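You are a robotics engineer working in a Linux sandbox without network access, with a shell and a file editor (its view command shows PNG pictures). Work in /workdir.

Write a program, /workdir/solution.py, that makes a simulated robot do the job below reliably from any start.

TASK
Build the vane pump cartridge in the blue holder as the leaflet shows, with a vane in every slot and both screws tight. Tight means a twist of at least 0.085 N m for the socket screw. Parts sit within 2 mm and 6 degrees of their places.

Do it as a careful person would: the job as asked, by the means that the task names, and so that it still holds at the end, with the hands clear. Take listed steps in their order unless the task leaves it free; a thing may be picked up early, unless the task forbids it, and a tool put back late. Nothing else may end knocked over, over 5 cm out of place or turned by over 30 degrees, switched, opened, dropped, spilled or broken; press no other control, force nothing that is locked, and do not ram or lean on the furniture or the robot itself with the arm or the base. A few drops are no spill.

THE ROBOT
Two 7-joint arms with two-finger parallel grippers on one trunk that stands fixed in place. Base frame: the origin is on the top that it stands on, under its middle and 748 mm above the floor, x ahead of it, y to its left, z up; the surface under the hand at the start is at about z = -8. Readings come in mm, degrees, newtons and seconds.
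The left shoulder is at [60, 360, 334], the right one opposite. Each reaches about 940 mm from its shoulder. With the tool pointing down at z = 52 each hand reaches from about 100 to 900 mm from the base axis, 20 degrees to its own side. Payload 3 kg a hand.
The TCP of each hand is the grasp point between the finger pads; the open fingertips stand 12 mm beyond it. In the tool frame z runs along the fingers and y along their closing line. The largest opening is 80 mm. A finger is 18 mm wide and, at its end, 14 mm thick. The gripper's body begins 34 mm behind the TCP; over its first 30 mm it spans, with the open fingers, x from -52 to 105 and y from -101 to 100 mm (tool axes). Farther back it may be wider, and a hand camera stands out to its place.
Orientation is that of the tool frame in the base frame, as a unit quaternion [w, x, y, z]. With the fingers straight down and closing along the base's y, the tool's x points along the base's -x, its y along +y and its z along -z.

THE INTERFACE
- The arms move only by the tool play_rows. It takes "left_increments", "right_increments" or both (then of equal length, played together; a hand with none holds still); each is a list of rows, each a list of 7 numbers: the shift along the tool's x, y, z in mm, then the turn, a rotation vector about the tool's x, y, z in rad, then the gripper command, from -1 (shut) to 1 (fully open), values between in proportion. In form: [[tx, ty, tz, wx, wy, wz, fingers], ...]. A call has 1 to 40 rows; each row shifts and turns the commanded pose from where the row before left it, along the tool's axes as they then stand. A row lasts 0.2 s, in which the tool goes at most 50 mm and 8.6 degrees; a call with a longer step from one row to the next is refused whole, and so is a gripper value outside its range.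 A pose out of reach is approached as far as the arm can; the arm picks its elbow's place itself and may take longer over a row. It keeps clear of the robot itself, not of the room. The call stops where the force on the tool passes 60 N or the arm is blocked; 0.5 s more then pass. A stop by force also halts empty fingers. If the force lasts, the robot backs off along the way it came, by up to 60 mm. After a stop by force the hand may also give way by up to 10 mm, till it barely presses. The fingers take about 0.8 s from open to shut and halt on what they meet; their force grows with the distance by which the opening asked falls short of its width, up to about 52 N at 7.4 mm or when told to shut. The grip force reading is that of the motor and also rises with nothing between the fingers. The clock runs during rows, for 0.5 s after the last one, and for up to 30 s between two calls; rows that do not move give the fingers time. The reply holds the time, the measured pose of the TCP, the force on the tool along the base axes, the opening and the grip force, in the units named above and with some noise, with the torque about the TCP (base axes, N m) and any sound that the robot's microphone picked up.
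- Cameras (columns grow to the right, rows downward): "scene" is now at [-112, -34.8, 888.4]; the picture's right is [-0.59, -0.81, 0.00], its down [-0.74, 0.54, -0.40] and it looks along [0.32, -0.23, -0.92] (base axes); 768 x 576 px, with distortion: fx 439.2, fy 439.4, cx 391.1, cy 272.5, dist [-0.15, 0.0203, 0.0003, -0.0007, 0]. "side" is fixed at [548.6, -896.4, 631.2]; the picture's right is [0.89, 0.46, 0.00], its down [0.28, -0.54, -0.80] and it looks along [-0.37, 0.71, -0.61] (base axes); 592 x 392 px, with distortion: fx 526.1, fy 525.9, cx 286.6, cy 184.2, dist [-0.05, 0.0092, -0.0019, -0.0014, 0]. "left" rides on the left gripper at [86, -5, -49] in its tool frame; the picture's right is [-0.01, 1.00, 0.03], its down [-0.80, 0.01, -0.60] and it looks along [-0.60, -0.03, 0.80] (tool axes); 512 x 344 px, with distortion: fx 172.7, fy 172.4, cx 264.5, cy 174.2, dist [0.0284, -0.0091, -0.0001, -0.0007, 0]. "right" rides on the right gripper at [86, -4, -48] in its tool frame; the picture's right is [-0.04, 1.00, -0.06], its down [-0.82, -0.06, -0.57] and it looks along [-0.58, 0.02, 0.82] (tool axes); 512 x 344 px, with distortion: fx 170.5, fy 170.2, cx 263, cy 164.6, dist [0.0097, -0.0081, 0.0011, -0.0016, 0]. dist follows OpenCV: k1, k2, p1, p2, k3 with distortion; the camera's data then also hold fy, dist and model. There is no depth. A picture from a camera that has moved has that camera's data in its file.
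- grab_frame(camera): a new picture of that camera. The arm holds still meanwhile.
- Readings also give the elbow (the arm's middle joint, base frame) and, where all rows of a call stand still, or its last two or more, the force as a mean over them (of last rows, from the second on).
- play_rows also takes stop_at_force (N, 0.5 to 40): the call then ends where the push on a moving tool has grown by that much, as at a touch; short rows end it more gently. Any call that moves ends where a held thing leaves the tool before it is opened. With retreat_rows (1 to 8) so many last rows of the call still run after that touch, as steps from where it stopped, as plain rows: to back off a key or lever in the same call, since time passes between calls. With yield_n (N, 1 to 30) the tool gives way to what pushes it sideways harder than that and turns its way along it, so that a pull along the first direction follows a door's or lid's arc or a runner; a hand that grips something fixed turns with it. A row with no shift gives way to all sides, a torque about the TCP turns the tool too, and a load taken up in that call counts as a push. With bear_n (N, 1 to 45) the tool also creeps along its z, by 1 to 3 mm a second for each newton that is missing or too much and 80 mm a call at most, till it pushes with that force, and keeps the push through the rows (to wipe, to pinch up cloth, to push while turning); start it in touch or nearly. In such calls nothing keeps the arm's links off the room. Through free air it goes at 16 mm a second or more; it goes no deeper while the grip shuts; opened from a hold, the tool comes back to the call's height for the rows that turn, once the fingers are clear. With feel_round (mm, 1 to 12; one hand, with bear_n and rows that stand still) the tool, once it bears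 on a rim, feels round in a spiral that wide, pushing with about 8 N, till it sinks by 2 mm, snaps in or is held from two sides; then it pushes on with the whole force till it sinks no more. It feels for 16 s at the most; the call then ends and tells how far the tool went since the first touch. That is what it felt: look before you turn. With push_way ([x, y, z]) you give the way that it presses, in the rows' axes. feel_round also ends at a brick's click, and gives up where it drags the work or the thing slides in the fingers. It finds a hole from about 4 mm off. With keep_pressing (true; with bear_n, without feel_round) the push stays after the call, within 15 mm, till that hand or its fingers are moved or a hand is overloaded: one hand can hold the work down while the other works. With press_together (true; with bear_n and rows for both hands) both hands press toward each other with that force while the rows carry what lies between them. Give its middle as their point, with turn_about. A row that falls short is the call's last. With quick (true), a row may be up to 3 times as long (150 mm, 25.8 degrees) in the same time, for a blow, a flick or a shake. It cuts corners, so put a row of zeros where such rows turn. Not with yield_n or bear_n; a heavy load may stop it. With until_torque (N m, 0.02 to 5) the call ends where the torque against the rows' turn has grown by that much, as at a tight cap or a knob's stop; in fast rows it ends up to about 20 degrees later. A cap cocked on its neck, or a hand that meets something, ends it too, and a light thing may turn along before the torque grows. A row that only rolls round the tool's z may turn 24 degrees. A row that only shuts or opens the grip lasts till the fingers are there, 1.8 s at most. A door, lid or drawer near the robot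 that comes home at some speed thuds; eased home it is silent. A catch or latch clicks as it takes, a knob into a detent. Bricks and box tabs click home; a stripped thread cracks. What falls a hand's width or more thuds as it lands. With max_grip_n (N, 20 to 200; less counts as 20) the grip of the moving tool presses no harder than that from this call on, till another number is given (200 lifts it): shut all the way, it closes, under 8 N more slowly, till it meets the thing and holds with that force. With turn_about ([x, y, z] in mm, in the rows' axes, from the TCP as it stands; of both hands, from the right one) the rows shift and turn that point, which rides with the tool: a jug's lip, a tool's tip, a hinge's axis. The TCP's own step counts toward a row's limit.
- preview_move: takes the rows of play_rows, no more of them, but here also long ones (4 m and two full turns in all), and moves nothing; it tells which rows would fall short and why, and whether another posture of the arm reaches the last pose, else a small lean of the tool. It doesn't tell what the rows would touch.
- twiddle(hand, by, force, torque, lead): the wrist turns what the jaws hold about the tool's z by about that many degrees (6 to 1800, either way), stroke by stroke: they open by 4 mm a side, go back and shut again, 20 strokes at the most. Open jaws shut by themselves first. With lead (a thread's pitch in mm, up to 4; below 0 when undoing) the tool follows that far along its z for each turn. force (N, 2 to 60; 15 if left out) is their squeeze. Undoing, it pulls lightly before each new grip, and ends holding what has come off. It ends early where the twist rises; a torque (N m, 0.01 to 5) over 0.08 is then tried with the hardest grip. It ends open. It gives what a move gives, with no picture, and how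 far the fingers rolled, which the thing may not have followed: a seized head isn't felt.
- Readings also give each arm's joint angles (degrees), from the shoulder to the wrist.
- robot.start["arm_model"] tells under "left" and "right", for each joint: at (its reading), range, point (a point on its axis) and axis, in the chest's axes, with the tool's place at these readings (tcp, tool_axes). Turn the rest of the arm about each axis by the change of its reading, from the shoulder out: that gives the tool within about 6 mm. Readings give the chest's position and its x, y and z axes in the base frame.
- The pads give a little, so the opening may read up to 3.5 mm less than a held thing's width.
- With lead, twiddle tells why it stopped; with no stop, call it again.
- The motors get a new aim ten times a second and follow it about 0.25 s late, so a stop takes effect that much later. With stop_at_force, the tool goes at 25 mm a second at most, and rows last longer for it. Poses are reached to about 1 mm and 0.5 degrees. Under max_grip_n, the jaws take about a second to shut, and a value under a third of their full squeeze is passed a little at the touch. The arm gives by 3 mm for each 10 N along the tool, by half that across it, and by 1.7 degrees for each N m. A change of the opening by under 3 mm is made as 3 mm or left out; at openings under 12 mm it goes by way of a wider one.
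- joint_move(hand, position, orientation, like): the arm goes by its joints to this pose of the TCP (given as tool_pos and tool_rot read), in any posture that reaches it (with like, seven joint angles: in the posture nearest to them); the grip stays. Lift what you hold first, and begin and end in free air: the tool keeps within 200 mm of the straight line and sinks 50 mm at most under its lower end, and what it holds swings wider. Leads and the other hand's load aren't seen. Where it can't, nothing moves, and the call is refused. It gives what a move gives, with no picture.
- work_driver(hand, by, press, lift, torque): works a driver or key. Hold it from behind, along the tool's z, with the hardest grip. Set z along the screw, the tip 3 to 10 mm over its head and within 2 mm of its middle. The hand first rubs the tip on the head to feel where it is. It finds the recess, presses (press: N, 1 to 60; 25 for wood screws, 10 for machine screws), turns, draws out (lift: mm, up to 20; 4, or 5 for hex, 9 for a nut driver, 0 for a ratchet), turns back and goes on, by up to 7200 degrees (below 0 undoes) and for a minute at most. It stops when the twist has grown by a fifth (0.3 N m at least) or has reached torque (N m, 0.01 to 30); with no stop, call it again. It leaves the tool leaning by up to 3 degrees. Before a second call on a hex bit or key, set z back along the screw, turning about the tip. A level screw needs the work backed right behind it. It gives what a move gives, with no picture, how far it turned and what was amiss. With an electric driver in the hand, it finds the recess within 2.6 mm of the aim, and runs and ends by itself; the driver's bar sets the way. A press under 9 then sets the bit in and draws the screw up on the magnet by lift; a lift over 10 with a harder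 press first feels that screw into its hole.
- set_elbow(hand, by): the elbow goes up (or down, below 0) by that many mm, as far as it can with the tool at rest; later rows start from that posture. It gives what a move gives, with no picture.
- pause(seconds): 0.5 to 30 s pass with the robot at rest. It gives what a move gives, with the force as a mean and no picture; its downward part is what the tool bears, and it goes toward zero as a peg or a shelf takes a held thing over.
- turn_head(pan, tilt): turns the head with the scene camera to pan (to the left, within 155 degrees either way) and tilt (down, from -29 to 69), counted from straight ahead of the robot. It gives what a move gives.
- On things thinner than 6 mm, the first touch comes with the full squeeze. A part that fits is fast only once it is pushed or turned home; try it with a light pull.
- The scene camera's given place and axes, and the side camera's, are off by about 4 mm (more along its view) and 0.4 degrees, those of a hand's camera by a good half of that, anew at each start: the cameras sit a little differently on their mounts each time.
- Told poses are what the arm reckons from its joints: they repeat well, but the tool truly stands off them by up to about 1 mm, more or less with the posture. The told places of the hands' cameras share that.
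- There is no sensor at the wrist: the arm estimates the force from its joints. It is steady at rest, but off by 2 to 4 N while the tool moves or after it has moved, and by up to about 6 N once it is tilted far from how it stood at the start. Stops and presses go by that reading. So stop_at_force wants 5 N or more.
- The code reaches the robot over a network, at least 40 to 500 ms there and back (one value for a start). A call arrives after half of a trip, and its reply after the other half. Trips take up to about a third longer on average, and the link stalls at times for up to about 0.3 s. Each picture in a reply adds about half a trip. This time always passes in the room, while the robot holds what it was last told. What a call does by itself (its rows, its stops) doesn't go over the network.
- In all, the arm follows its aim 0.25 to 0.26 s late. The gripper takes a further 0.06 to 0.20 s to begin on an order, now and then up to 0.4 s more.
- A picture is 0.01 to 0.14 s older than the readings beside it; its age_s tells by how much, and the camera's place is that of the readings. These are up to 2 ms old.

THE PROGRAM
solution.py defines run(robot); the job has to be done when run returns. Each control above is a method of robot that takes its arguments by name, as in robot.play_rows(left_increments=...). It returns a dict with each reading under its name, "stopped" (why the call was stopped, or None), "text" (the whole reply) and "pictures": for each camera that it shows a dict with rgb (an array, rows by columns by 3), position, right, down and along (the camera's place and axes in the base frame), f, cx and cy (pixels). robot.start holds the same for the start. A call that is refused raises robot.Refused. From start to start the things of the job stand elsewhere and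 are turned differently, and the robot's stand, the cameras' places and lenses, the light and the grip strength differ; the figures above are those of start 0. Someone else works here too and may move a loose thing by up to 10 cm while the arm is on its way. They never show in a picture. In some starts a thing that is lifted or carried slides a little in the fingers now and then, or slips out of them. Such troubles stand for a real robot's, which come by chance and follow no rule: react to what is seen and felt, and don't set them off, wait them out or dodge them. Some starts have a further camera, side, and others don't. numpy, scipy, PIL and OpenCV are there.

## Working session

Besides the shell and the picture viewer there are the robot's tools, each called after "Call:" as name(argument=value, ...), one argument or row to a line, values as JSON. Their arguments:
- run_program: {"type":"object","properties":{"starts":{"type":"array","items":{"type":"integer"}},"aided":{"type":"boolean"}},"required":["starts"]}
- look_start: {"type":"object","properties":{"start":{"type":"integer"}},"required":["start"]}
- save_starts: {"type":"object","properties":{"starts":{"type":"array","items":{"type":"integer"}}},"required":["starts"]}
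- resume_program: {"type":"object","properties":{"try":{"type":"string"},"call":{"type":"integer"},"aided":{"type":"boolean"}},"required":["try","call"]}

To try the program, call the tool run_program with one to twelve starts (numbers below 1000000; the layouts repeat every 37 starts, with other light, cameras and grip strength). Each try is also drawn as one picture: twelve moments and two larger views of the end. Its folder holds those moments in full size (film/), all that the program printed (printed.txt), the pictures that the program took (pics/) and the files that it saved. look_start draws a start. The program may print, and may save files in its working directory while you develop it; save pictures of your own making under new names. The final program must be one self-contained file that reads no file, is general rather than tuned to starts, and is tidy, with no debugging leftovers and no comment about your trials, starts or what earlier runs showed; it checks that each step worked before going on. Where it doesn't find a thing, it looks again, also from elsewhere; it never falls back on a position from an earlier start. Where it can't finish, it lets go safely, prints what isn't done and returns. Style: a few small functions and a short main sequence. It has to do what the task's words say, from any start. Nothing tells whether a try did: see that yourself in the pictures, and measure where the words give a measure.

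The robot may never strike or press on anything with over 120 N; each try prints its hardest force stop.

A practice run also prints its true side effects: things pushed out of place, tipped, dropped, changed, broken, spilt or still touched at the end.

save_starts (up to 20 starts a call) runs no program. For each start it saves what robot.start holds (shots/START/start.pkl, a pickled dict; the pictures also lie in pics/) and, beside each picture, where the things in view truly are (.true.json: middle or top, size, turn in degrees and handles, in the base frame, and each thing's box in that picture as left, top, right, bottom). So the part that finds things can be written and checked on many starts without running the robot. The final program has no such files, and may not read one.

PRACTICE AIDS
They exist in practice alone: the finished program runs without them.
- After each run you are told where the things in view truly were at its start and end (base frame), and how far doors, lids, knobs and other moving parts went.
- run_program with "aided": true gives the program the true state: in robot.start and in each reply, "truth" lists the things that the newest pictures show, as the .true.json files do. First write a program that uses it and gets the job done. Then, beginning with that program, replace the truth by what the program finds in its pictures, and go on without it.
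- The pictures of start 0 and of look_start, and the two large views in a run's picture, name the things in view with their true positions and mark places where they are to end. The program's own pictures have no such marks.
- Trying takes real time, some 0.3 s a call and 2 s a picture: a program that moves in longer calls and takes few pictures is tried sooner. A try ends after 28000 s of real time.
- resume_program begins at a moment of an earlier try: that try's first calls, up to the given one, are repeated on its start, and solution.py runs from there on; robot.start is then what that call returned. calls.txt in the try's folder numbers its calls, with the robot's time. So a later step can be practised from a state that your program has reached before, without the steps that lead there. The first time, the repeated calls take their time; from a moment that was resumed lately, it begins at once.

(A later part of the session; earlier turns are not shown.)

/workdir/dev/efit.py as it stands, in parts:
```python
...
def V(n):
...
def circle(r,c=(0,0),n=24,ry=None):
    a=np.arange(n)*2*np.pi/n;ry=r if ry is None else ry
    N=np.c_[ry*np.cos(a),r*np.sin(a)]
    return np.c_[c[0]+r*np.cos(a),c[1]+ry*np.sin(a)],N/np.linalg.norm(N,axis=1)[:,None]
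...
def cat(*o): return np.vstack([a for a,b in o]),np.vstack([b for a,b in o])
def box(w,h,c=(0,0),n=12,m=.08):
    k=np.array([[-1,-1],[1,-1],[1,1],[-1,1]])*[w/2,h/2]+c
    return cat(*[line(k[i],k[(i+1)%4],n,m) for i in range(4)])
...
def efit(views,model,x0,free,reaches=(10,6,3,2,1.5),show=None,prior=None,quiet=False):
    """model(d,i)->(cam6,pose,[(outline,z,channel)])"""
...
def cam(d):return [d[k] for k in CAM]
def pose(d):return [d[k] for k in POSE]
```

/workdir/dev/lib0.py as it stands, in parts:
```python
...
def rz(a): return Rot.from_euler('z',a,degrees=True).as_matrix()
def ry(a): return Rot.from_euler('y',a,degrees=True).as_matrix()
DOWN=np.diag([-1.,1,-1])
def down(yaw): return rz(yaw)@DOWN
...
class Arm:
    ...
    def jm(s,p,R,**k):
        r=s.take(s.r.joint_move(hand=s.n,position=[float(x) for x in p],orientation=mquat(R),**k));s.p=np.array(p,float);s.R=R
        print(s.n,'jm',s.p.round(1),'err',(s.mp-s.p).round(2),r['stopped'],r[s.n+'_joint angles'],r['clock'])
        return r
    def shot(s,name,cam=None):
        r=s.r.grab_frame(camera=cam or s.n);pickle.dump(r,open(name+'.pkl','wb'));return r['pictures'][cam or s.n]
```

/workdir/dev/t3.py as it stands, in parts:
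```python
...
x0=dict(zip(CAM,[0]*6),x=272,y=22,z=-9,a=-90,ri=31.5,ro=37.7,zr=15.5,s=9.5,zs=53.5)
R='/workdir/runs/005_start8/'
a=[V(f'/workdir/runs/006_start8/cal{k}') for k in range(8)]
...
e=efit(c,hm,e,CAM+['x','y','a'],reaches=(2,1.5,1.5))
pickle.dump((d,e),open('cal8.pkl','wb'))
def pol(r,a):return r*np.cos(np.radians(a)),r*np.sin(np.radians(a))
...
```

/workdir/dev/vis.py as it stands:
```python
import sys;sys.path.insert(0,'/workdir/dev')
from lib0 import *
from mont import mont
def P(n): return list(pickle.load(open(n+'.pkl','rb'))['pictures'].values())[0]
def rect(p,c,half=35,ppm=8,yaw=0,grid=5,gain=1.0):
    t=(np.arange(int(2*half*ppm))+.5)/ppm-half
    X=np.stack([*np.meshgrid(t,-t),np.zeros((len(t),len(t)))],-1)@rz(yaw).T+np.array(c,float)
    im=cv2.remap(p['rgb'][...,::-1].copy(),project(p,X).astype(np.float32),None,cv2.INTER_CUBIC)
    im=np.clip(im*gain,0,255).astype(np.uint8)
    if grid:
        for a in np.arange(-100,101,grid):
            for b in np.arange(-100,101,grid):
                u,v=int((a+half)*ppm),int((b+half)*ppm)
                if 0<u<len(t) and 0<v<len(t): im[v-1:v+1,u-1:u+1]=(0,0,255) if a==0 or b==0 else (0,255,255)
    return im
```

View /workdir/out/m.png

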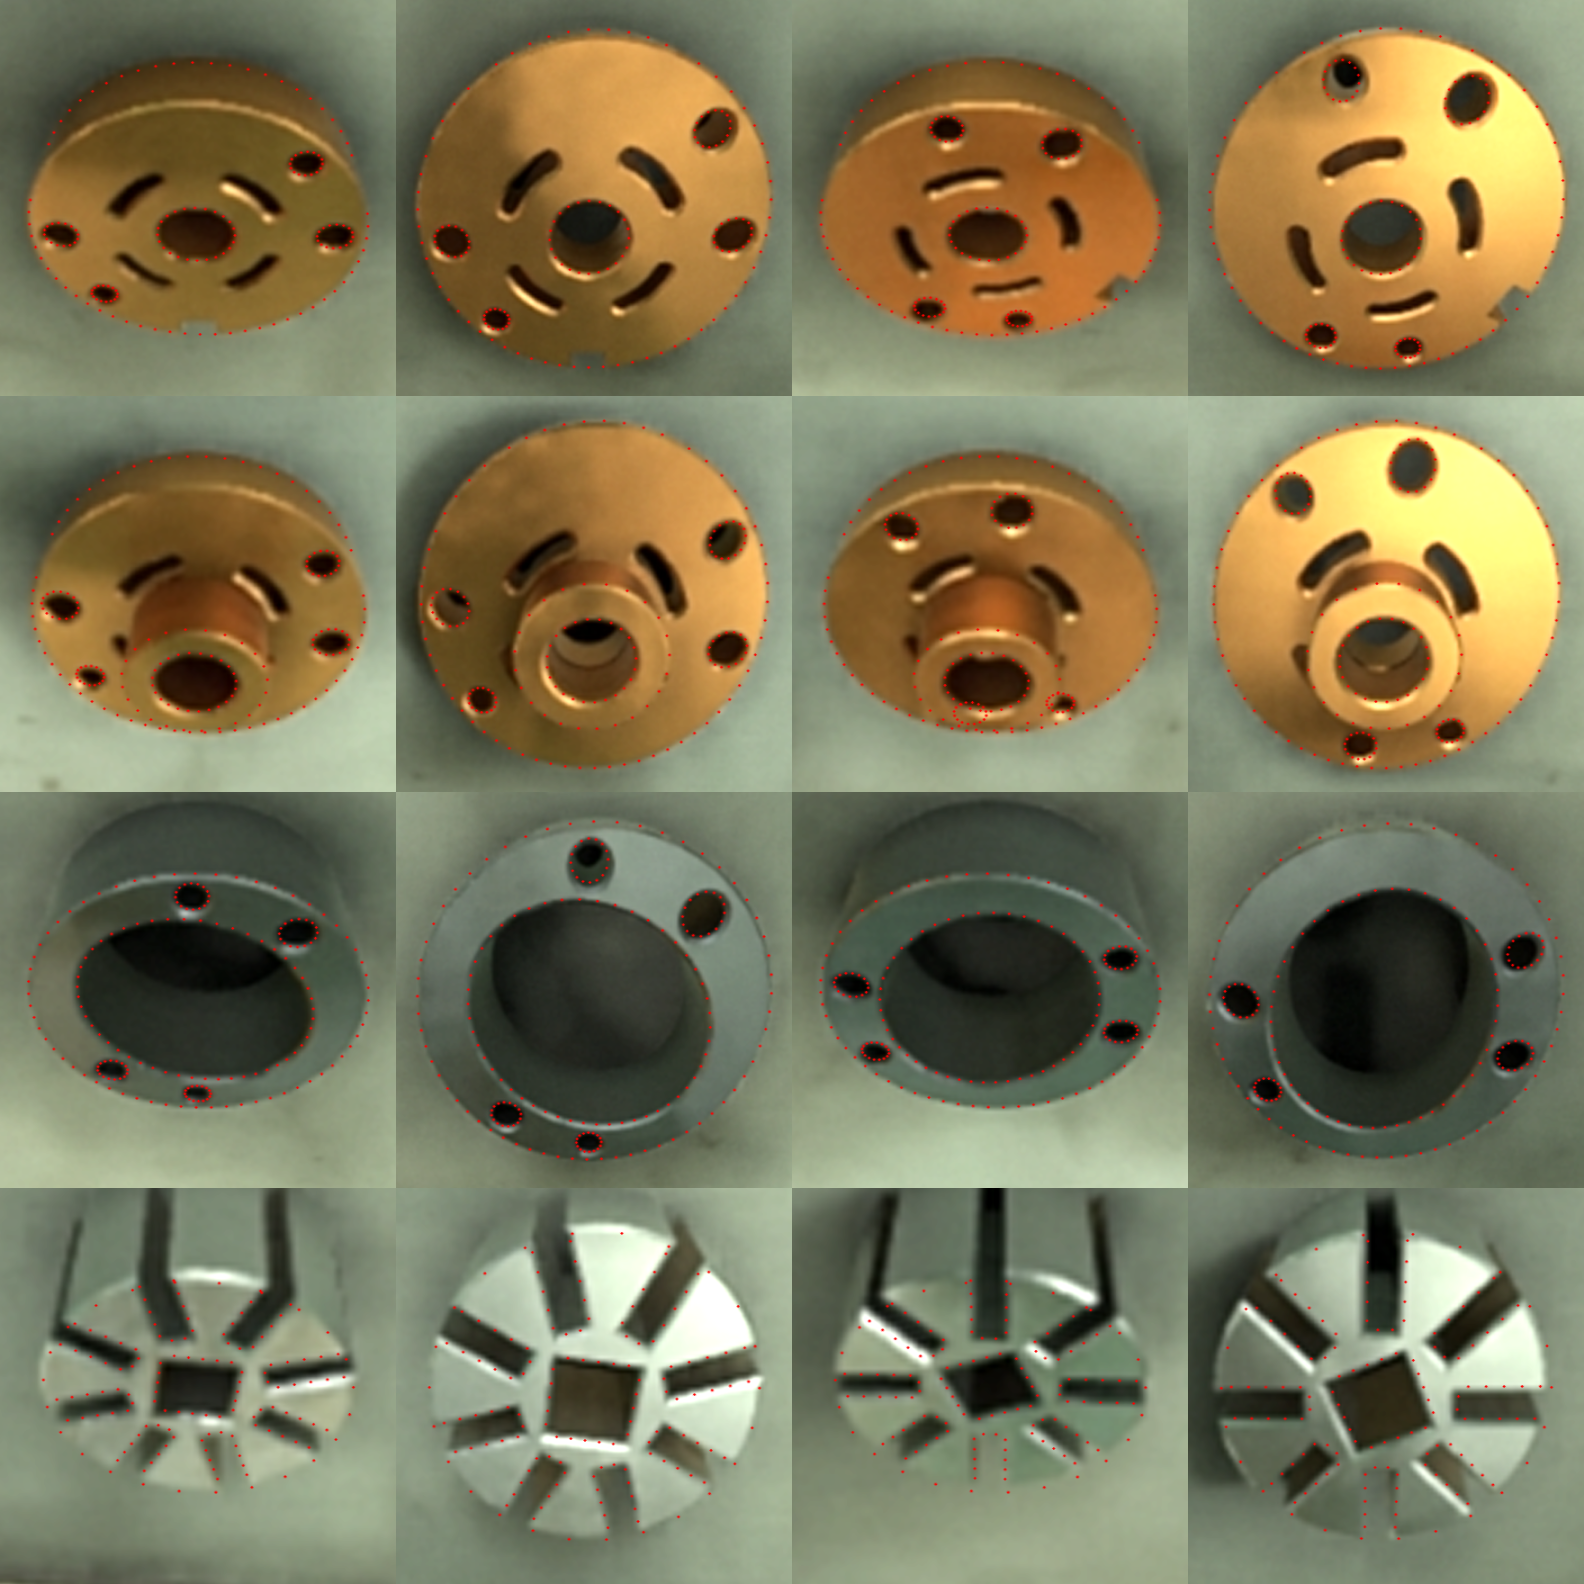

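```bash
cd /workdir
cd dev; cat > t4.py <<'E'
from efit import *
R='/workdir/runs/005_start8/'
d,e=pickle.load(open('cal8.pkl','rb'));e['z']=-9.07
def sub(nm):return [V(R+f'{nm}{k}') for k in range(6)]
def vm(d,i):
    return cam(d),pose(d),[(box(d['w'],d['h'],n=25),d['zt'],'light'),(cat(*[box(d['vt'],d['vw'],(d['px']*a,d['py']*b),n=2,m=.3) for a in(-1.5,-.5,.5,1.5) for b in(-.5,.5)]),(d['zt'],d['zv']),'dark')]
x0=dict(e,x=197.7,y=-130.8,a=86,w=140,h=66,zt=14,vt=3,vw=10,px=36,py=36,zv=28.3)
f=efit(sub('vane'),vm,x0,['x','y','a','w','h','zt'],reaches=(4,2))
f=efit(sub('vane'),vm,f,'x y a w h zt vt vw px py zv'.split(),reaches=(2,1.5,1.5))
efit(sub('vane')[:4],vm,f,['x'],reaches=(1.5,),show='/workdir/out/a.png')
def pm(d,i):
    return cam(d),pose(d),[(box(d['w'],d['h'],n=25),d['zt'],'light'),(cat(circle(d['rh'],(0,0),12),circle(d['rh'],(34,0),12)),(50.,d['zs']),'dark')]
x0=dict(e,x=357.4,y=-226.7,a=-45.8,w=170,h=40,zt=27,rh=5,zs=56)
vs=sub('pin')+sub('key')
f=efit(vs,pm,x0,'x y a w h zt'.split(),reaches=(8,4,2))
f=efit(vs,pm,f,'x y a w h zt rh zs'.split(),reaches=(2,1.5))
efit(vs[:8],pm,f,['x'],reaches=(1.5,),show='/workdir/out/b.png')
cv2.imwrite('/workdir/out/m.png',np.vstack([cv2.imread('/workdir/out/a.png'),cv2.imread('/workdir/out/b.png')]))
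E
python3 t4.py; cd ..; python3 - <<'E'
import json
for s in range(37):
    for a in json.load(open(f'shots/{s}/all.json')):
        if a['name'] in('pin block','t-handle hex key','leaflet','vane block'): print(s,a['name'],a['centre'],a['size'],a['yaw'],a['tilt'],a['foot_top_z'])
E
```

```text
x=197.43 y=-131.09 a=86.55 w=140.63 h=66.49 zt=13.63 | med res 0.427 n 820 984
x=197.50 y=-131.16 a=86.56 w=140.66 h=66.53 zt=13.65 vt=4.42 vw=11.17 px=36.12 py=36.32 zv=26.38 | med res 0.293 n 811 984
x=197.44 | med res 0.262 n 558 656
x=357.44 y=-227.32 a=-45.49 w=179.60 h=50.75 zt=26.15 | med res 0.367 n 1090 1488
x=357.38 y=-227.22 a=-45.49 w=179.44 h=50.72 zt=26.23 rh=4.53 zs=54.75 | med res 0.302 n 1083 1488
x=357.47 | med res 0.302 n 771 992
4 leaflet [558.0, 73.0, 136.0] [442.0, 203.0, 279.0] -77.0 0 [-3.0, 276.0]
4 t-handle hex key [313.0, -258.0, 44.0] [72.0, 17.0, 84.0] -29.0 0 [2.0, 86.0]
7 t-handle hex key [570.0, -184.0, 42.0] [72.0, 17.0, 84.0] 68.0 0 [0.0, 84.0]
7 pin block [499.0, -155.0, 9.0] [186.0, 50.0, 27.0] -22.0 0 [-5.0, 22.0]
9 leaflet [535.0, 62.0, 131.0] [428.0, 196.0, 271.0] -26.0 0 [-4.0, 266.0]
9 t-handle hex key [543.0, -225.0, 43.0] [72.0, 17.0, 84.0] 56.0 0 [1.0, 85.0]
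10 leaflet [532.0, 72.0, 115.0] [389.0, 178.0, 246.0] -102.0 0 [-8.0, 238.0]
20 t-handle hex key [360.0, -314.0, 38.0] [72.0, 17.0, 84.0] -1.0 0 [-4.0, 80.0]
21 t-handle hex key [394.0, -228.0, 39.0] [72.0, 17.0, 84.0] -3.0 0 [-3.0, 81.0]
21 leaflet [637.0, -18.0, 116.0] [393.0, 180.0, 248.0] -80.0 0 [-8.0, 240.0]
21 pin block [398.0, -152.0, 5.0] [186.0, 50.0, 27.0] -93.0 0 [-8.0, 19.0]
21 vane block [240.0, -209.0, -1.0] [140.0, 66.0, 14.0] -91.0 0 [-8.0, 6.0]
25 leaflet [598.0, 55.0, 114.0] [391.0, 179.0, 247.0] -92.0 0 [-9.0, 238.0]
25 t-handle hex key [384.0, -339.0, 38.0] [72.0, 17.0, 84.0] 32.0 0 [-4.0, 80.0]
25 pin block [344.0, -274.0, 4.0] [186.0, 50.0, 27.0] -58.0 0 [-9.0, 18.0]
28 t-handle hex key [351.0, -435.0, 46.0] [72.0, 17.0, 84.0] 32.0 0 [4.0, 88.0]
28 leaflet [558.0, -215.0, 132.0] [422.0, 194.0, 267.0] -98.0 0 [-1.0, 265.0]
28 pin block [311.0, -371.0, 12.0] [186.0, 50.0, 27.0] -58.0 0 [-1.0, 26.0]
28 vane block [164.0, -208.0, 6.0] [140.0, 66.0, 14.0] -75.0 0 [-1.0, 13.0]
33 leaflet [433.0, 107.0, 137.0] [439.0, 201.0, 277.0] -51.0 0 [-2.0, 275.0]
33 t-handle hex key [462.0, -218.0, 45.0] [72.0, 17.0, 84.0] 50.0 0 [3.0, 88.0]
33 pin block [403.0, -169.0, 12.0] [186.0, 50.0, 27.0] -39.0 0 [-2.0, 25.0]
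```

View /workdir/out/m.png

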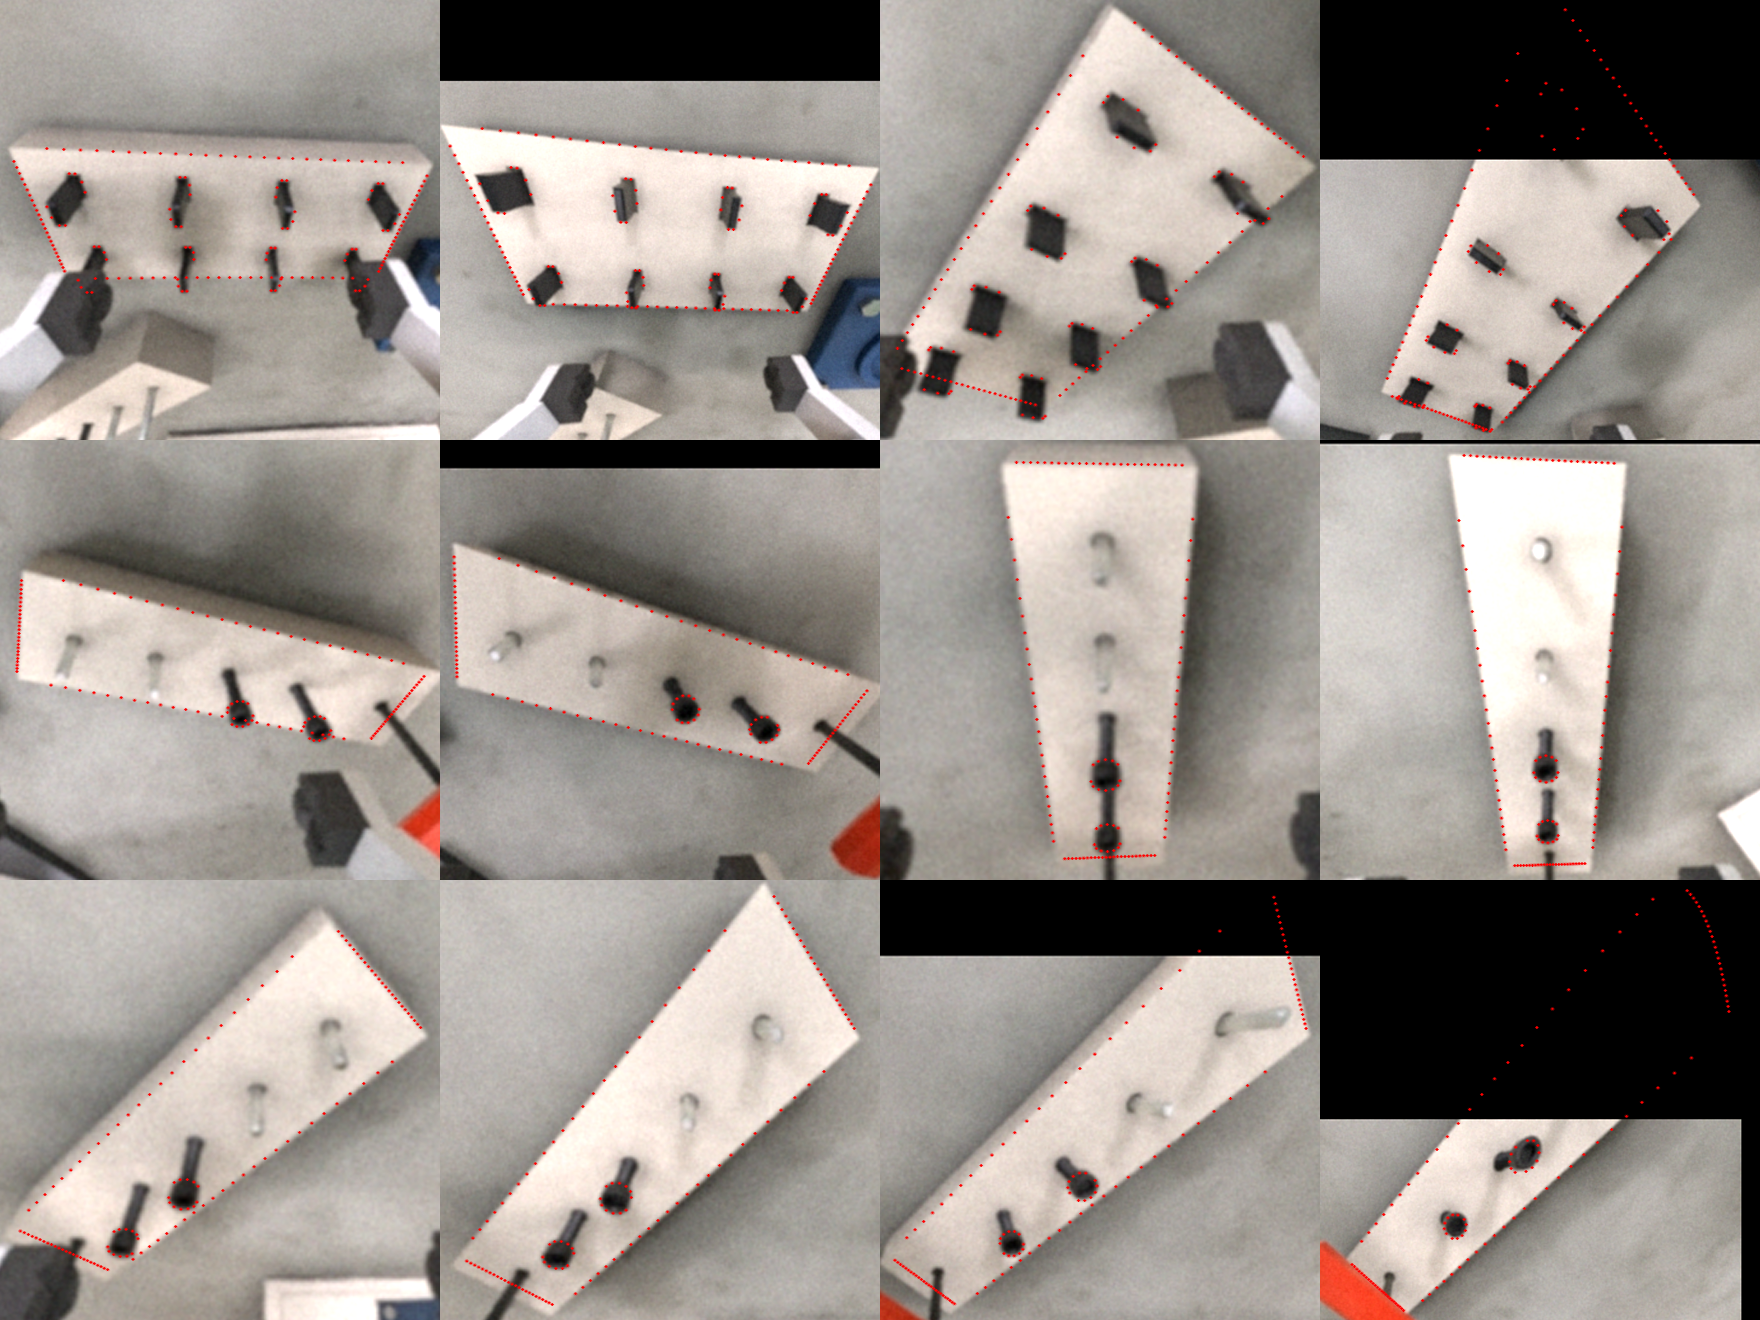

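```bash
cd /workdir
cd dev; cat > kin.py <<'E'
from lib0 import *
from scipy.optimize import least_squares
def rot(a,t):
    K=np.array([[0,-a[2],a[1]],[a[2],0,-a[0]],[-a[1],a[0],0]]);return np.eye(3)+np.sin(t)*K+(1-np.cos(t))*K@K
def fk(m,q):
    R=np.eye(3);t=np.array([0,0,334.]);pts=[]
    for a,p,d in zip(m['axis'],np.array(m['point']),np.radians(np.array(q)-m['at'])):
        pts.append(R@p+t);M=rot(a,d);t=t+R@(p-M@p);R=R@M
    return R@m['tcp']+t,R@np.array(m['tool_axes']).T,np.array(pts)
if __name__=='__main__':
    m=pickle.load(open('../shots/0/start.pkl','rb'))['arm_model']['right'];lo,hi=np.array(m['range']).T
    for r in (160,200,250,300,400):
      for z in (20,90,150):
        q=np.array([0,10,0,160,0,15,0.]);print(r,z,end=': ')
        for phi in (180,150,120,90,60,30,0):
            if phi==180:q=np.array([0,10,0,160,180,-15,0.])
            W=np.array([60+r-88*np.cos(np.radians(phi)),-360+88*np.sin(np.radians(phi)),z+207])
            def res(q):
                p,R,pts=fk(m,q);return np.r_[p-[60+r,-360,z],200*(R-DOWN).ravel(),(pts[4]-W)*.3]
            s=least_squares(res,q,max_nfev=60)
            if s.cost<1:
                q=s.x;mg=np.minimum(q-lo,hi-q)[:6];e=fk(m,q)[2][3]
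                print(f'{phi}:[{mg.min():.0f}j{mg.argmin()+1} q5={q[4]:.0f} q7={q[6]:.0f} ez{e[2]:.0f}]',end=' ')
        print()
E
python3 kin.py; python3 - <<'E'
from kin import *
import re
m=pickle.load(open('../shots/8/start.pkl','rb'))['arm_model']
k=0
for l in open('../runs/005_start8/printed.txt'):
    if ' go ' not in l: continue
    k+=1
    h=l.split()[0];q=eval(re.findall(r'\[[^\]]*\]',l)[-2]);p,R,pts=fk(m[h],q);S=pts[0]
    d=p-S;w=p-pts[4];az=np.degrees(np.arctan2(d[1],d[0]));phi=(az-np.degrees(np.arctan2(w[1],w[0]))+180)%360-180
    if k%3==0:print(f'{h[0]} r{np.hypot(*d[:2]):.0f} z{p[2]:.0f} phi{phi:.0f} q7={q[6]:.0f}',end=' | ')
E
```

```text
160 20: 180:[-16j5 q5=180 q7=-180 ez612] 150:[3j5 q5=161 q7=-150 ez613] 120:[5j4 q5=142 q7=-120 ez616] 90:[-0j4 q5=126 q7=-90 ez609] 60:[-7j4 q5=121 q7=-60 ez520] 30:[-12j4 q5=142 q7=-30 ez329] 0:[-16j5 q5=180 q7=-0 ez264] 
160 90: 180:[-17j1 q5=180 q7=-180 ez651] 150:[-97j1 q5=159 q7=-150 ez651] 120:[-102j1 q5=138 q7=-120 ez650] 90:[-109j1 q5=112 q7=-90 ez634] 
160 150: 180:[-16j5 q5=180 q7=-180 ez661] 150:[4j6 q5=159 q7=-150 ez656] 120:[-3j6 q5=137 q7=-120 ez631] 90:[-32j6 q5=110 q7=-90 ez497] 
200 20: 180:[-16j5 q5=180 q7=-180 ez605] 150:[5j5 q5=159 q7=-150 ez607] 120:[11j4 q5=137 q7=-120 ez611] 90:[5j4 q5=118 q7=-90 ez612] 60:[-2j4 q5=114 q7=-60 ez490] 30:[-8j4 q5=140 q7=-30 ez224] 0:[-16j5 q5=180 q7=-0 ez157] 
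200 90: 180:[-16j5 q5=180 q7=-180 ez644] 150:[7j5 q5=157 q7=-150 ez644] 120:[8j4 q5=134 q7=-120 ez640] 90:[-3j6 q5=104 q7=-90 ez596] 
200 150: 180:[-16j5 q5=180 q7=-180 ez659] 150:[3j6 q5=157 q7=-150 ez653] 120:[-5j6 q5=133 q7=-120 ez626] 90:[-45j6 q5=102 q7=-90 ez423] 
250 20: 180:[-16j5 q5=180 q7=-180 ez594] 150:[8j5 q5=156 q7=-150 ez596] 120:[19j4 q5=132 q7=-120 ez600] 90:[13j4 q5=108 q7=-90 ez609] 60:[6j4 q5=107 q7=-60 ez464] 30:[-18j2 q5=140 q7=-30 ez136] 0:[-28j2 q5=180 q7=-0 ez76] 
250 90: 180:[-16j5 q5=180 q7=-180 ez632] 150:[9j5 q5=155 q7=-150 ez631] 120:[8j6 q5=129 q7=-120 ez623] 90:[-36j6 q5=90 q7=-92 ez435] 
250 150: 180:[-17j3 q5=180 q7=-180 ez651] 150:[-104j1 q5=155 q7=-150 ez645] 120:[-110j1 q5=129 q7=-120 ez612] 90:[-120j1 q5=90 q7=-93 ez272] 
300 20: 180:[-16j5 q5=180 q7=-180 ez580] 150:[10j5 q5=154 q7=-150 ez581] 120:[17j6 q5=127 q7=-120 ez583] 90:[-7j6 q5=90 q7=-90 ez520] 30:[7j4 q5=40 q7=-30 ez615] 0:[4j4 q5=0 q7=-0 ez617] 
300 90: 180:[-16j5 q5=180 q7=-180 ez618] 150:[8j6 q5=153 q7=-150 ez616] 120:[1j6 q5=125 q7=-120 ez598] 
300 150: 180:[-16j5 q5=180 q7=-180 ez640] 150:[-1j6 q5=153 q7=-150 ez632] 120:[-13j6 q5=125 q7=-120 ez588] 
400 20: 180:[-16j5 q5=180 q7=-180 ez541] 150:[6j6 q5=150 q7=-150 ez539] 120:[-4j6 q5=116 q7=-120 ez513] 
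400 90: 180:[-16j5 q5=180 q7=-180 ez580] 150:[-2j6 q5=149 q7=-150 ez573] 120:[-18j6 q5=114 q7=-120 ez514] 
400 150: 180:[-16j5 q5=180 q7=-180 ez605] 150:[-10j6 q5=149 q7=-150 ez592] 120:[-30j6 q5=114 q7=-120 ez503] 
r r345 z300 phi3 q7=7 | r r441 z65 phi-20 q7=82 | r r440 z65 phi-28 q7=30 | r r441 z65 phi-35 q7=-23 | r r440 z129 phi-23 q7=-36 | r r582 z40 phi-30 q7=12 | r r552 z40 phi-20 q7=85 | r r624 z130 phi-14 q7=68 | r r624 z35 phi-16 q7=71 | r r624 z36 phi-24 q7=19 | r r702 z26 phi-20 q7=22 | r r702 z25 phi-14 q7=77 | r r701 z130 phi-12 q7=75 | r r786 z35 phi-10 q7=40 | r r787 z36 phi-12 q7=-14 | r r427 z300 phi12 q7=24 | l r376 z300 phi-3 q7=22 | l r526 z39 phi19 q7=88 | l r559 z40 phi27 q7=40 | l r546 z39 phi34 q7=-8 | l r625 z130 phi25 q7=-31 | l r625 z95 phi26 q7=-29 | l r625 z94 phi19 q7=38 | l r626 z95 phi14 q7=78 | l r724 z106 phi12 q7=73 | l r723 z105 phi15 q7=32 | l r723 z104 phi20 q7=-38 | l r544 z200 phi18 q7=-43 | l r396 z64 phi31 q7=-31 | l r395 z64 phi23 q7=20 | l r396 z65 phi15 q7=73 | l r353 z249 phi-6 q7=-108 | 
```

```bash
cd /workdir
(cat dev/lib0.py; sed -n 2,10p dev/kin.py | grep -v __main__) > solution.py; cat >> solution.py <<'E'

def run(robot):
    L=Arm(robot,'left');A=Arm(robot,'right');m=robot.start['arm_model']['right']
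    def info():
        q=A.last['right_joint angles'];p,R,pts=fk(m,q);d=p-pts[0];w=p-pts[4]
        az=np.degrees(np.arctan2(d[1],d[0]));print('      r',np.hypot(*d[:2]).round(),'phi',round((az-np.degrees(np.arctan2(w[1],w[0]))+180)%360-180),A.last['right_elbow'],[v for k,v in A.last.items() if 'reach' in k or 'allow' in k])
    def go(p,y):
        A.go(p,down(y));info()
        if np.linalg.norm(A.p-A.mp)>3:A.p=A.mp;A.R=A.mR
    L.go(L.p+[0,0,100]);L.go([330,330,620])
    A.go([330,-330,620])
    for sg in (1,-1):
        go([380,-460,200],0)
        y0=-22-sg*135+45
        A.jm([280,-460,120],down(y0),like=[-22+sg*12,0,0,158,sg*145,-20,-45]);info()
        for y in (y0,y0+80,y0-80):
            go([250,-468,85],y);go([250,-468,45],y);go([250,-468,85],y);go([363,-457,85],y);go([363,-457,45],y);go([363,-457,85],y)
            go([275,-218,85],y+50);go([275,-218,70],y+50);go([330,-160,90],y+50)
        go([280,-460,100],y0)
        A.jm([380,-460,200],down(0),like=[-17,-20,0,165,0,40,-17]);info()
E
```

```text
(no output)
```

Call:
run_program(
  starts=[0],
)

```text
start 0: the program ran to its end; ended at 94 s after 65 calls; force stops 0; side effects: none; picture: runs/007_start0/film.png
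truly, at the start (base frame, mm): notched port plate middle [58.0, -137.0, -1.0], turned 154.0 degrees; slotted rotor middle [173.0, -261.0, 4.0], turned 164.0 degrees; cam ring middle [218.0, -117.0, 4.0], turned 91.0 degrees; hubbed pressure plate middle [459.0, -220.0, 5.0], turned 108.0 degrees; vane middle [250.0, -468.0, 9.0], turned -103.0 degrees; vane middle [285.0, -476.0, 9.0], turned -103.0 degrees; vane middle [320.0, -484.0, 9.0], turned -103.0 degrees; vane middle [355.0, -492.0, 9.0], turned -103.0 degrees; vane middle [258.0, -433.0, 9.0], turned -103.0 degrees; vane middle [293.0, -441.0, 9.0], turned -103.0 degrees; vane middle [328.0, -449.0, 9.0], turned -107.0 degrees; vane middle [363.0, -457.0, 9.0], turned -103.0 degrees; dowel pin middle [399.0, -278.0, 20.0], turned -7.0 degrees; dowel pin middle [423.0, -301.0, 20.0], turned 116.0 degrees; socket screw middle [447.0, -325.0, 22.0], turned -147.0 degrees; socket screw middle [471.0, -349.0, 22.0], turned 71.0 degrees
truly, at the end (base frame, mm): notched port plate middle [58.0, -137.0, -1.0], turned 154.0 degrees; slotted rotor middle [173.0, -261.0, 4.0], turned 164.0 degrees; cam ring middle [218.0, -117.0, 4.0], turned 91.0 degrees; hubbed pressure plate middle [459.0, -220.0, 5.0], turned 108.0 degrees; vane middle [250.0, -468.0, 9.0], turned -103.0 degrees; vane middle [285.0, -476.0, 9.0], turned -103.0 degrees; vane middle [320.0, -484.0, 9.0], turned -103.0 degrees; vane middle [355.0, -492.0, 9.0], turned -103.0 degrees; vane middle [258.0, -433.0, 9.0], turned -103.0 degrees; vane middle [293.0, -441.0, 9.0], turned -103.0 degrees; vane middle [328.0, -449.0, 9.0], turned -107.0 degrees; vane middle [363.0, -457.0, 9.0], turned -103.0 degrees; dowel pin middle [399.0, -278.0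, 20.0], turned -7.0 degrees; dowel pin middle [423.0, -301.0, 20.0], turned 116.0 degrees; socket screw middle [447.0, -325.0, 22.0], turned -147.0 degrees; socket screw middle [471.0, -349.0, 22.0], turned 71.0 degrees
80.0, -329.0, 636.1] ['row 1 (row 1: joint 5, 7 at its end (1 is at the shoulder); short by 17.0 mm and 8.0 degrees)', [160.0, 0.0]]
right go [ 363. -457.   85.] err [-78.8 121.3   1.6] [ -0.62  -0.19 -63.18] None [3.2, 1.1, -1.6] [37.3, 8.7, -35.7, 156.1, -164.7, -17.5, -207.5] 83.8 []
      r 226.0 phi -162 [180.0, -329.0, 636.1] ['row 1 (row 1: joint 5, 7 at its end (1 is at the shoulder); short by 18.0 mm and 8.0 degrees)', [160.0, 0.0]]
right go [ 363. -457.   45.] err [-77.6 121.4  41.8] [ -0.6   -0.79 -62.71] None [3.6, 0.7, -1.5] [39.4, 8.7, -37.4, 156.1, -164.8, -17.2, -207.5] 84.5 []
      r 228.0 phi -163 [178.9, -326.9, 636.2] ['row 1 (row 1: joint 5, 7 at its end (1 is at the shoulder); short by 19.0 mm and 8.0 degrees)', [160.0, 0.0]]
right go [ 363. -457.   85.] err [-76.7 122.5   1.7] [ -1.11  -0.74 -62.24] None [3.3, -0.3, -1.2] [41.3, 9.3, -38.7, 155.8, -164.8, -17.6, -207.3] 85.3 []
      r 227.0 phi -165 [180.2, -323.1, 635.1] ['row 1 (row 1: joint 5, 7 at its end (1 is at the shoulder); short by 18.0 mm and 8.0 degrees)', [160.0, 0.0]]
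right go [ 275. -218.   85.] err [  11.4 -114.5    1.6] [  -0.9    -1.22 -112.24] None [2.7, 0.9, 0.2] [41.7, 9.4, -38.5, 155.7, -164.7, -17.6, -206.8] 86.0 []
      r 228.0 phi -165 [180.1, -322.0, 635.0] ['row 1 (row 1: joint 5, 7 at its end (1 is at the shoulder); short by 6.0 mm and 7.0 degrees)', [160.0, 0.0]]
right go [ 275. -218.   70.] err [  11.6 -112.2   16.3] [  -0.35   -1.03 -111.67] None [2.0, 0.4, -0.9] [40.9, 9.1, -37.8, 155.9, -164.1, -17.3, -208.0] 86.8 []
      r 228.0 phi -163 [179.1, -323.9, 635.9] ['row 1 (row 1: joint 5, 7 at its end (1 is at the shoulder); short by 5.0 mm and 7.0 degrees)', [160.0, 0.0]]
right go [ 330. -160.   90.] err [ -42.4 -167.2   -3.3] [  -0.35   -1.03 -111.2 ] None [0.7, 1.0, -1.2] [41.3, 9.2, -37.5, 155.6, -164.1, -17.4, -207.9] 87.5 []
      r 231.0 phi -163 [179.9, -322.0, 634.9] ['row 1 (row 1: joint 5, 7 at its end (1 is at the shoulder); short by 10.0 mm and 7.0 degrees)', [160.0, 0.0]]
right go [ 280. -460.  100.] err [  7.5 132.7 -13.3] [-8.000e-02 -1.200e+00 -1.412e+02] None [0.7, 1.0, -1.2] [41.3, 9.2, -37.5, 155.7, -164.0, -17.4, -207.9] 88.3 []
      r 230.0 phi -162 [180.1, -321.9, 636.1] ['row 1 (row 1: joint 5, 7 at its end (1 is at the shoulder); short by 8.0 mm and 8.0 degrees)', [170.0, 0.0]]
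right jm [ 380. -460.  200.] err [ 0.6 -0.5 -0.2] None [-18.6, -24.4, 1.3, 165.8, 1.0, 38.7, -18.3] 93.5
      r 336.0 phi 1 [8.1, -340.9, 656.0] []
```

```bash
cd /workdir; tail -n +4 runs/007_start0/printed.txt | paste - - | sed -E 's/right //; s/None \[[^]]*\]//; s/ +/ /g; s/\[\]//' | cut -c1-260 | awk 'NR<=20 || (NR>29 && NR<42)'
```

```text
go [ 380. -460. 200.] err [-0.4 -0.9 -0.2] [0.11 0.23 0. ] [1.2, -25.9, -21.6, 165.6, -14.5, 39.9, -7.2] 9.6 	 r 335.0 phi -11 [-8.8, -392.0, 652.0] [[180.0, -230.0]]
jm [ 280. -460. 120.] err [0. 0.2 0. ] 13.9	 r 242.0 phi 126 [115.8, -484.1, 631.1] 
go [ 250. -468. 85.] err [-0.2 0.3 0.1] [ 0.1 -0.35 0.24] [85.1, -16.5, -99.7, 163.8, 128.1, -20.6, -33.2] 14.8 	 r 219.0 phi 115 [131.9, -469.8, 633.1] [[190.0, -190.0]]
go [ 250. -468. 45.] err [ 0. 0. -0.1] [-0.06 0.1 -0.02] [131.5, -11.8, -140.2, 169.5, 101.7, -7.7, 0.8] 16.4 	 r 218.0 phi 82 [182.9, -419.9, 630.0] [[180.0, -220.0]]
go [ 250. -468. 85.] err [0.4 0.6 0.1] [-0.16 0.03 -0.02] [89.3, -14.7, -104.2, 162.6, 132.5, -19.8, -37.7] 17.8 	 r 219.0 phi 120 [138.8, -461.0, 634.0] [[190.0, -190.0]]
go [ 363. -457. 85.] err [ 0.4 -0.2 -0.8] [-0.1 0.35 -0.02] [112.4, -29.9, -118.3, 144.4, 125.8, -32.9, -28.0] 19.0 	 r 319.0 phi 123 [200.0, -509.1, 588.9] [[180.0, -180.0]]
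go [ 363. -457. 45.] err [-0.1 -0.4 0.1] [ 0.03 0.16 -0.02] [121.7, -32.5, -127.8, 145.5, 116.2, -28.2, -18.0] 19.7 	 r 319.0 phi 113 [227.0, -506.1, 572.9] [[180.0, -190.0]]
go [ 363. -457. 85.] err [-0.1 0.2 0.4] [-0.22 0.13 0.08] [112.6, -29.1, -118.3, 144.7, 126.2, -32.4, -28.2] 20.5 	 r 318.0 phi 122 [198.9, -506.0, 590.9] [[180.0, -180.0]]
go [ 275. -218. 85.] err [-0.2 0.3 0.1] [-0.16 -0.04 0.15] [153.2, -24.6, -105.9, 157.7, 120.9, -27.9, -16.4] 22.4 	 r 258.0 phi 112 [231.2, -358.0, 611.9] [[150.0, -200.0]]
go [ 275. -218. 70.] err [ 0.3 -0.1 -0.2] [ 0.06 0.1 -0.16] [159.5, -24.6, -112.2, 158.5, 115.9, -25.3, -10.8] 23.2 	 r 258.0 phi 106 [237.1, -343.9, 608.1] [[130.0, -200.0]]
go [ 330. -160. 90.] err [-11.9 -14. -4. ] [ 0.39 -0.24 -0.1 ] [164.0, -30.0, -116.2, 145.4, 124.2, -32.8, -22.7] 24.2 	 r 318.0 phi 120 [263.2, -340.9, 589.9] ['row 2 (row 2: joint 1, 6 at its end (1 is at the shoulder); short by 19.0 mm and 0.0 degrees)', [1
go [ 250. -468. 85.] err [-0.6 -0.4 -0.2] [ 0.06 0.22 -0.05] [83.2, -19.7, -97.3, 164.8, 122.2, -23.1, -106.8] 26.3 	 r 218.0 phi 110 [126.9, -485.2, 628.0] [[270.0, -110.0]]
go [ 250. -468. 45.] err [ 0.6 0.3 -0.1] [0.14 0.08 0.31] [113.1, -14.6, -123.2, 172.5, 87.9, -12.1, -67.0] 27.7 	 r 219.0 phi 70 [172.1, -447.0, 628.1] [[190.0, -140.0]]
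go [ 250. -468. 85.] err [ 0. -0.5 -0.1] [0.06 0.22 0.31] [83.0, -20.1, -96.8, 165.0, 121.1, -23.6, -105.8] 28.8 	 r 219.0 phi 108 [126.9, -487.1, 627.1] [[270.0, -110.0]]
go [ 363. -457. 85.] err [ 0.7 0.5 -1.3] [0.13 0.44 0.31] [112.1, -30.3, -117.9, 144.4, 125.6, -33.2, -108.0] 30.0 	 r 318.0 phi 123 [200.0, -511.1, 586.9] [[260.0, -100.0]]
go [ 363. -457. 45.] err [-0.1 0.3 0. ] [0.28 0.16 0.2 ] [124.1, -31.2, -130.4, 144.7, 119.8, -26.8, -101.6] 30.7 	 r 319.0 phi 116 [229.0, -497.9, 575.9] [[260.0, -110.0]]
go [ 363. -457. 85.] err [-0.1 -0.1 -0.9] [-0.08 0.14 0.31] [114.4, -28.1, -120.7, 144.1, 128.7, -31.3, -111.0] 31.5 	 r 318.0 phi 125 [202.2, -500.1, 592.9] [[260.0, -100.0]]
go [ 275. -218. 85.] err [-0.7 0.7 0.7] [-0.04 0.23 0.19] [154.6, -23.4, -107.6, 156.9, 123.9, -27.0, -99.7] 33.4 	 r 258.0 phi 116 [228.0, -352.7, 614.0] [[230.0, -120.0]]
go [ 275. -218. 70.] err [-0.5 0. 0.4] [0.17 0.38 0.06] [160.4, -23.8, -113.5, 157.7, 119.1, -24.6, -94.4] 34.2 	 r 257.0 phi 111 [233.8, -341.2, 610.1] [[210.0, -120.0]]
go [ 330. -160. 90.] err [-12.6 -14.2 -4.2] [0.45 0.07 0.06] [163.8, -30.1, -116.1, 145.3, 124.6, -32.8, -103.3] 35.2 	 r 318.0 phi 121 [263.1, -341.8, 589.1] ['row 2 (row 2: joint 1, 6 at its end (1 is at the shoulder); short by 19.0 mm and 0.0 degrees)', [22
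go [ 280. -460. 100.] err [ -5.9 105. -24.8] [ 1.12 -1.41 -119.69] [111.7, -31.4, -93.9, 172.2, 96.3, -32.4, -209.4] 45.1 	 r 214.0 phi 79 [199.0, -486.9, 601.0] ['row 1 (row 1: joint 4, 6, 7 at its end (1 is at the shoulder); short by 7.0 mm and 8.0 degrees)'
jm [ 380. -460. 200.] err [ 0.1 0.5 -0.7] 50.3	 r 335.0 phi 0 [6.0, -343.2, 656.0] 
go [ 380. -460. 200.] err [-0.1 0.1 -0.6] [0. 0. 0.] [-17.3, -24.6, 0.0, 166.1, -0.1, 38.5, -17.3] 51.1 	 r 335.0 phi 0 [6.0, -343.2, 656.0] [[180.0, -230.0]]
jm [ 280. -460. 120.] err [-0.2 -0.3 0.2] 55.6	 r 241.0 phi -154 [164.9, -369.0, 643.1] 
go [ 250. -468. 85.] err [ 0.2 -0.1 0. ] [0. 0. 0.21] [20.9, 10.9, -61.4, 159.8, -146.6, -17.7, -50.4] 56.6 	 r 219.0 phi -137 [178.0, -392.9, 636.9] [[70.0, -180.0]]
go [ 250. -468. 45.] err [ 0.3 0. -0.4] [0.02 0.11 0.21] [-14.5, 13.8, -32.1, 163.2, -124.8, -8.8, -79.0] 57.6 	 r 219.0 phi -109 [188.2, -437.9, 624.1] [[30.0, -180.0]]
go [ 250. -468. 85.] err [-0.7 -0.2 0.1] [ 0.07 -0.25 0.1 ] [22.5, 11.1, -64.0, 160.4, -144.5, -17.7, -53.3] 58.7 	 r 218.0 phi -134 [177.0, -391.9, 636.9] [[60.0, -180.0]]
go [ 363. -457. 85.] err [-0.6 -0.6 -0.2] [ 0.11 -0.02 0.1 ] [26.1, 25.5, -54.7, 143.3, -133.9, -29.3, -46.1] 60.8 	 r 318.0 phi -130 [250.1, -342.0, 598.8] [[170.0, -190.0]]
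go [ 363. -457. 45.] err [ 0.7 0.3 -0.6] [ 0.11 -0.02 0.21] [15.2, 28.9, -44.0, 143.8, -125.0, -24.3, -55.7] 62.3 	 r 319.0 phi -120 [272.9, -362.1, 581.9] [[190.0, -190.0]]
go [ 363. -457. 85.] err [ 0. 0.1 -0.2] [ 0.2 -0.16 0.1 ] [26.0, 25.4, -54.6, 143.3, -133.7, -29.3, -46.2] 63.0 	 r 318.0 phi -129 [250.2, -341.9, 599.0] [[170.0, -190.0]]
go [ 275. -218. 85.] err [0.8 0.3 0. ] [-0.44 -0.11 0.02] [72.9, 14.7, -47.9, 152.0, -149.2, -20.8, -31.3] 65.0 	 r 258.0 phi -144 [157.7, -250.0, 626.1] [[190.0, -190.0]]
go [ 275. -218. 70.] err [ 0.7 -0.2 -0.2] [-0.22 -0.06 -0.09] [66.1, 16.6, -42.4, 152.4, -143.9, -18.7, -37.7] 65.8 	 r 259.0 phi -138 [171.1, -246.9, 620.1] [[190.0, -190.0]]
```

```bash
cd /workdir
(cat dev/lib0.py) > solution.py; cat >> solution.py <<'E'

def run(robot):
    L=Arm(robot,'left');A=Arm(robot,'right')
    L.go(L.p+[0,0,100]);L.go([330,330,620])
    A.go([400,-250,300])
    R=rz(-90)@ry(-55)@DOWN
    L.go([400,-40,330],R)
    L.shot('h0');A.go(A.p,down(90));L.shot('h1');A.go(A.p,down(180));L.shot('h2')
    A.go([400,-250,300],down(0));A.go([400,-250,360]);A.go([400,-160,360],down(90));L.shot('h3');A.go(A.p,g=-.9,still=5);L.shot('h4')
    A.go([400,-190,360]);A.go(A.p,down(0));A.go(A.p,g=1,still=5);L.shot('h5')
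E
```

```text
(no output)
```

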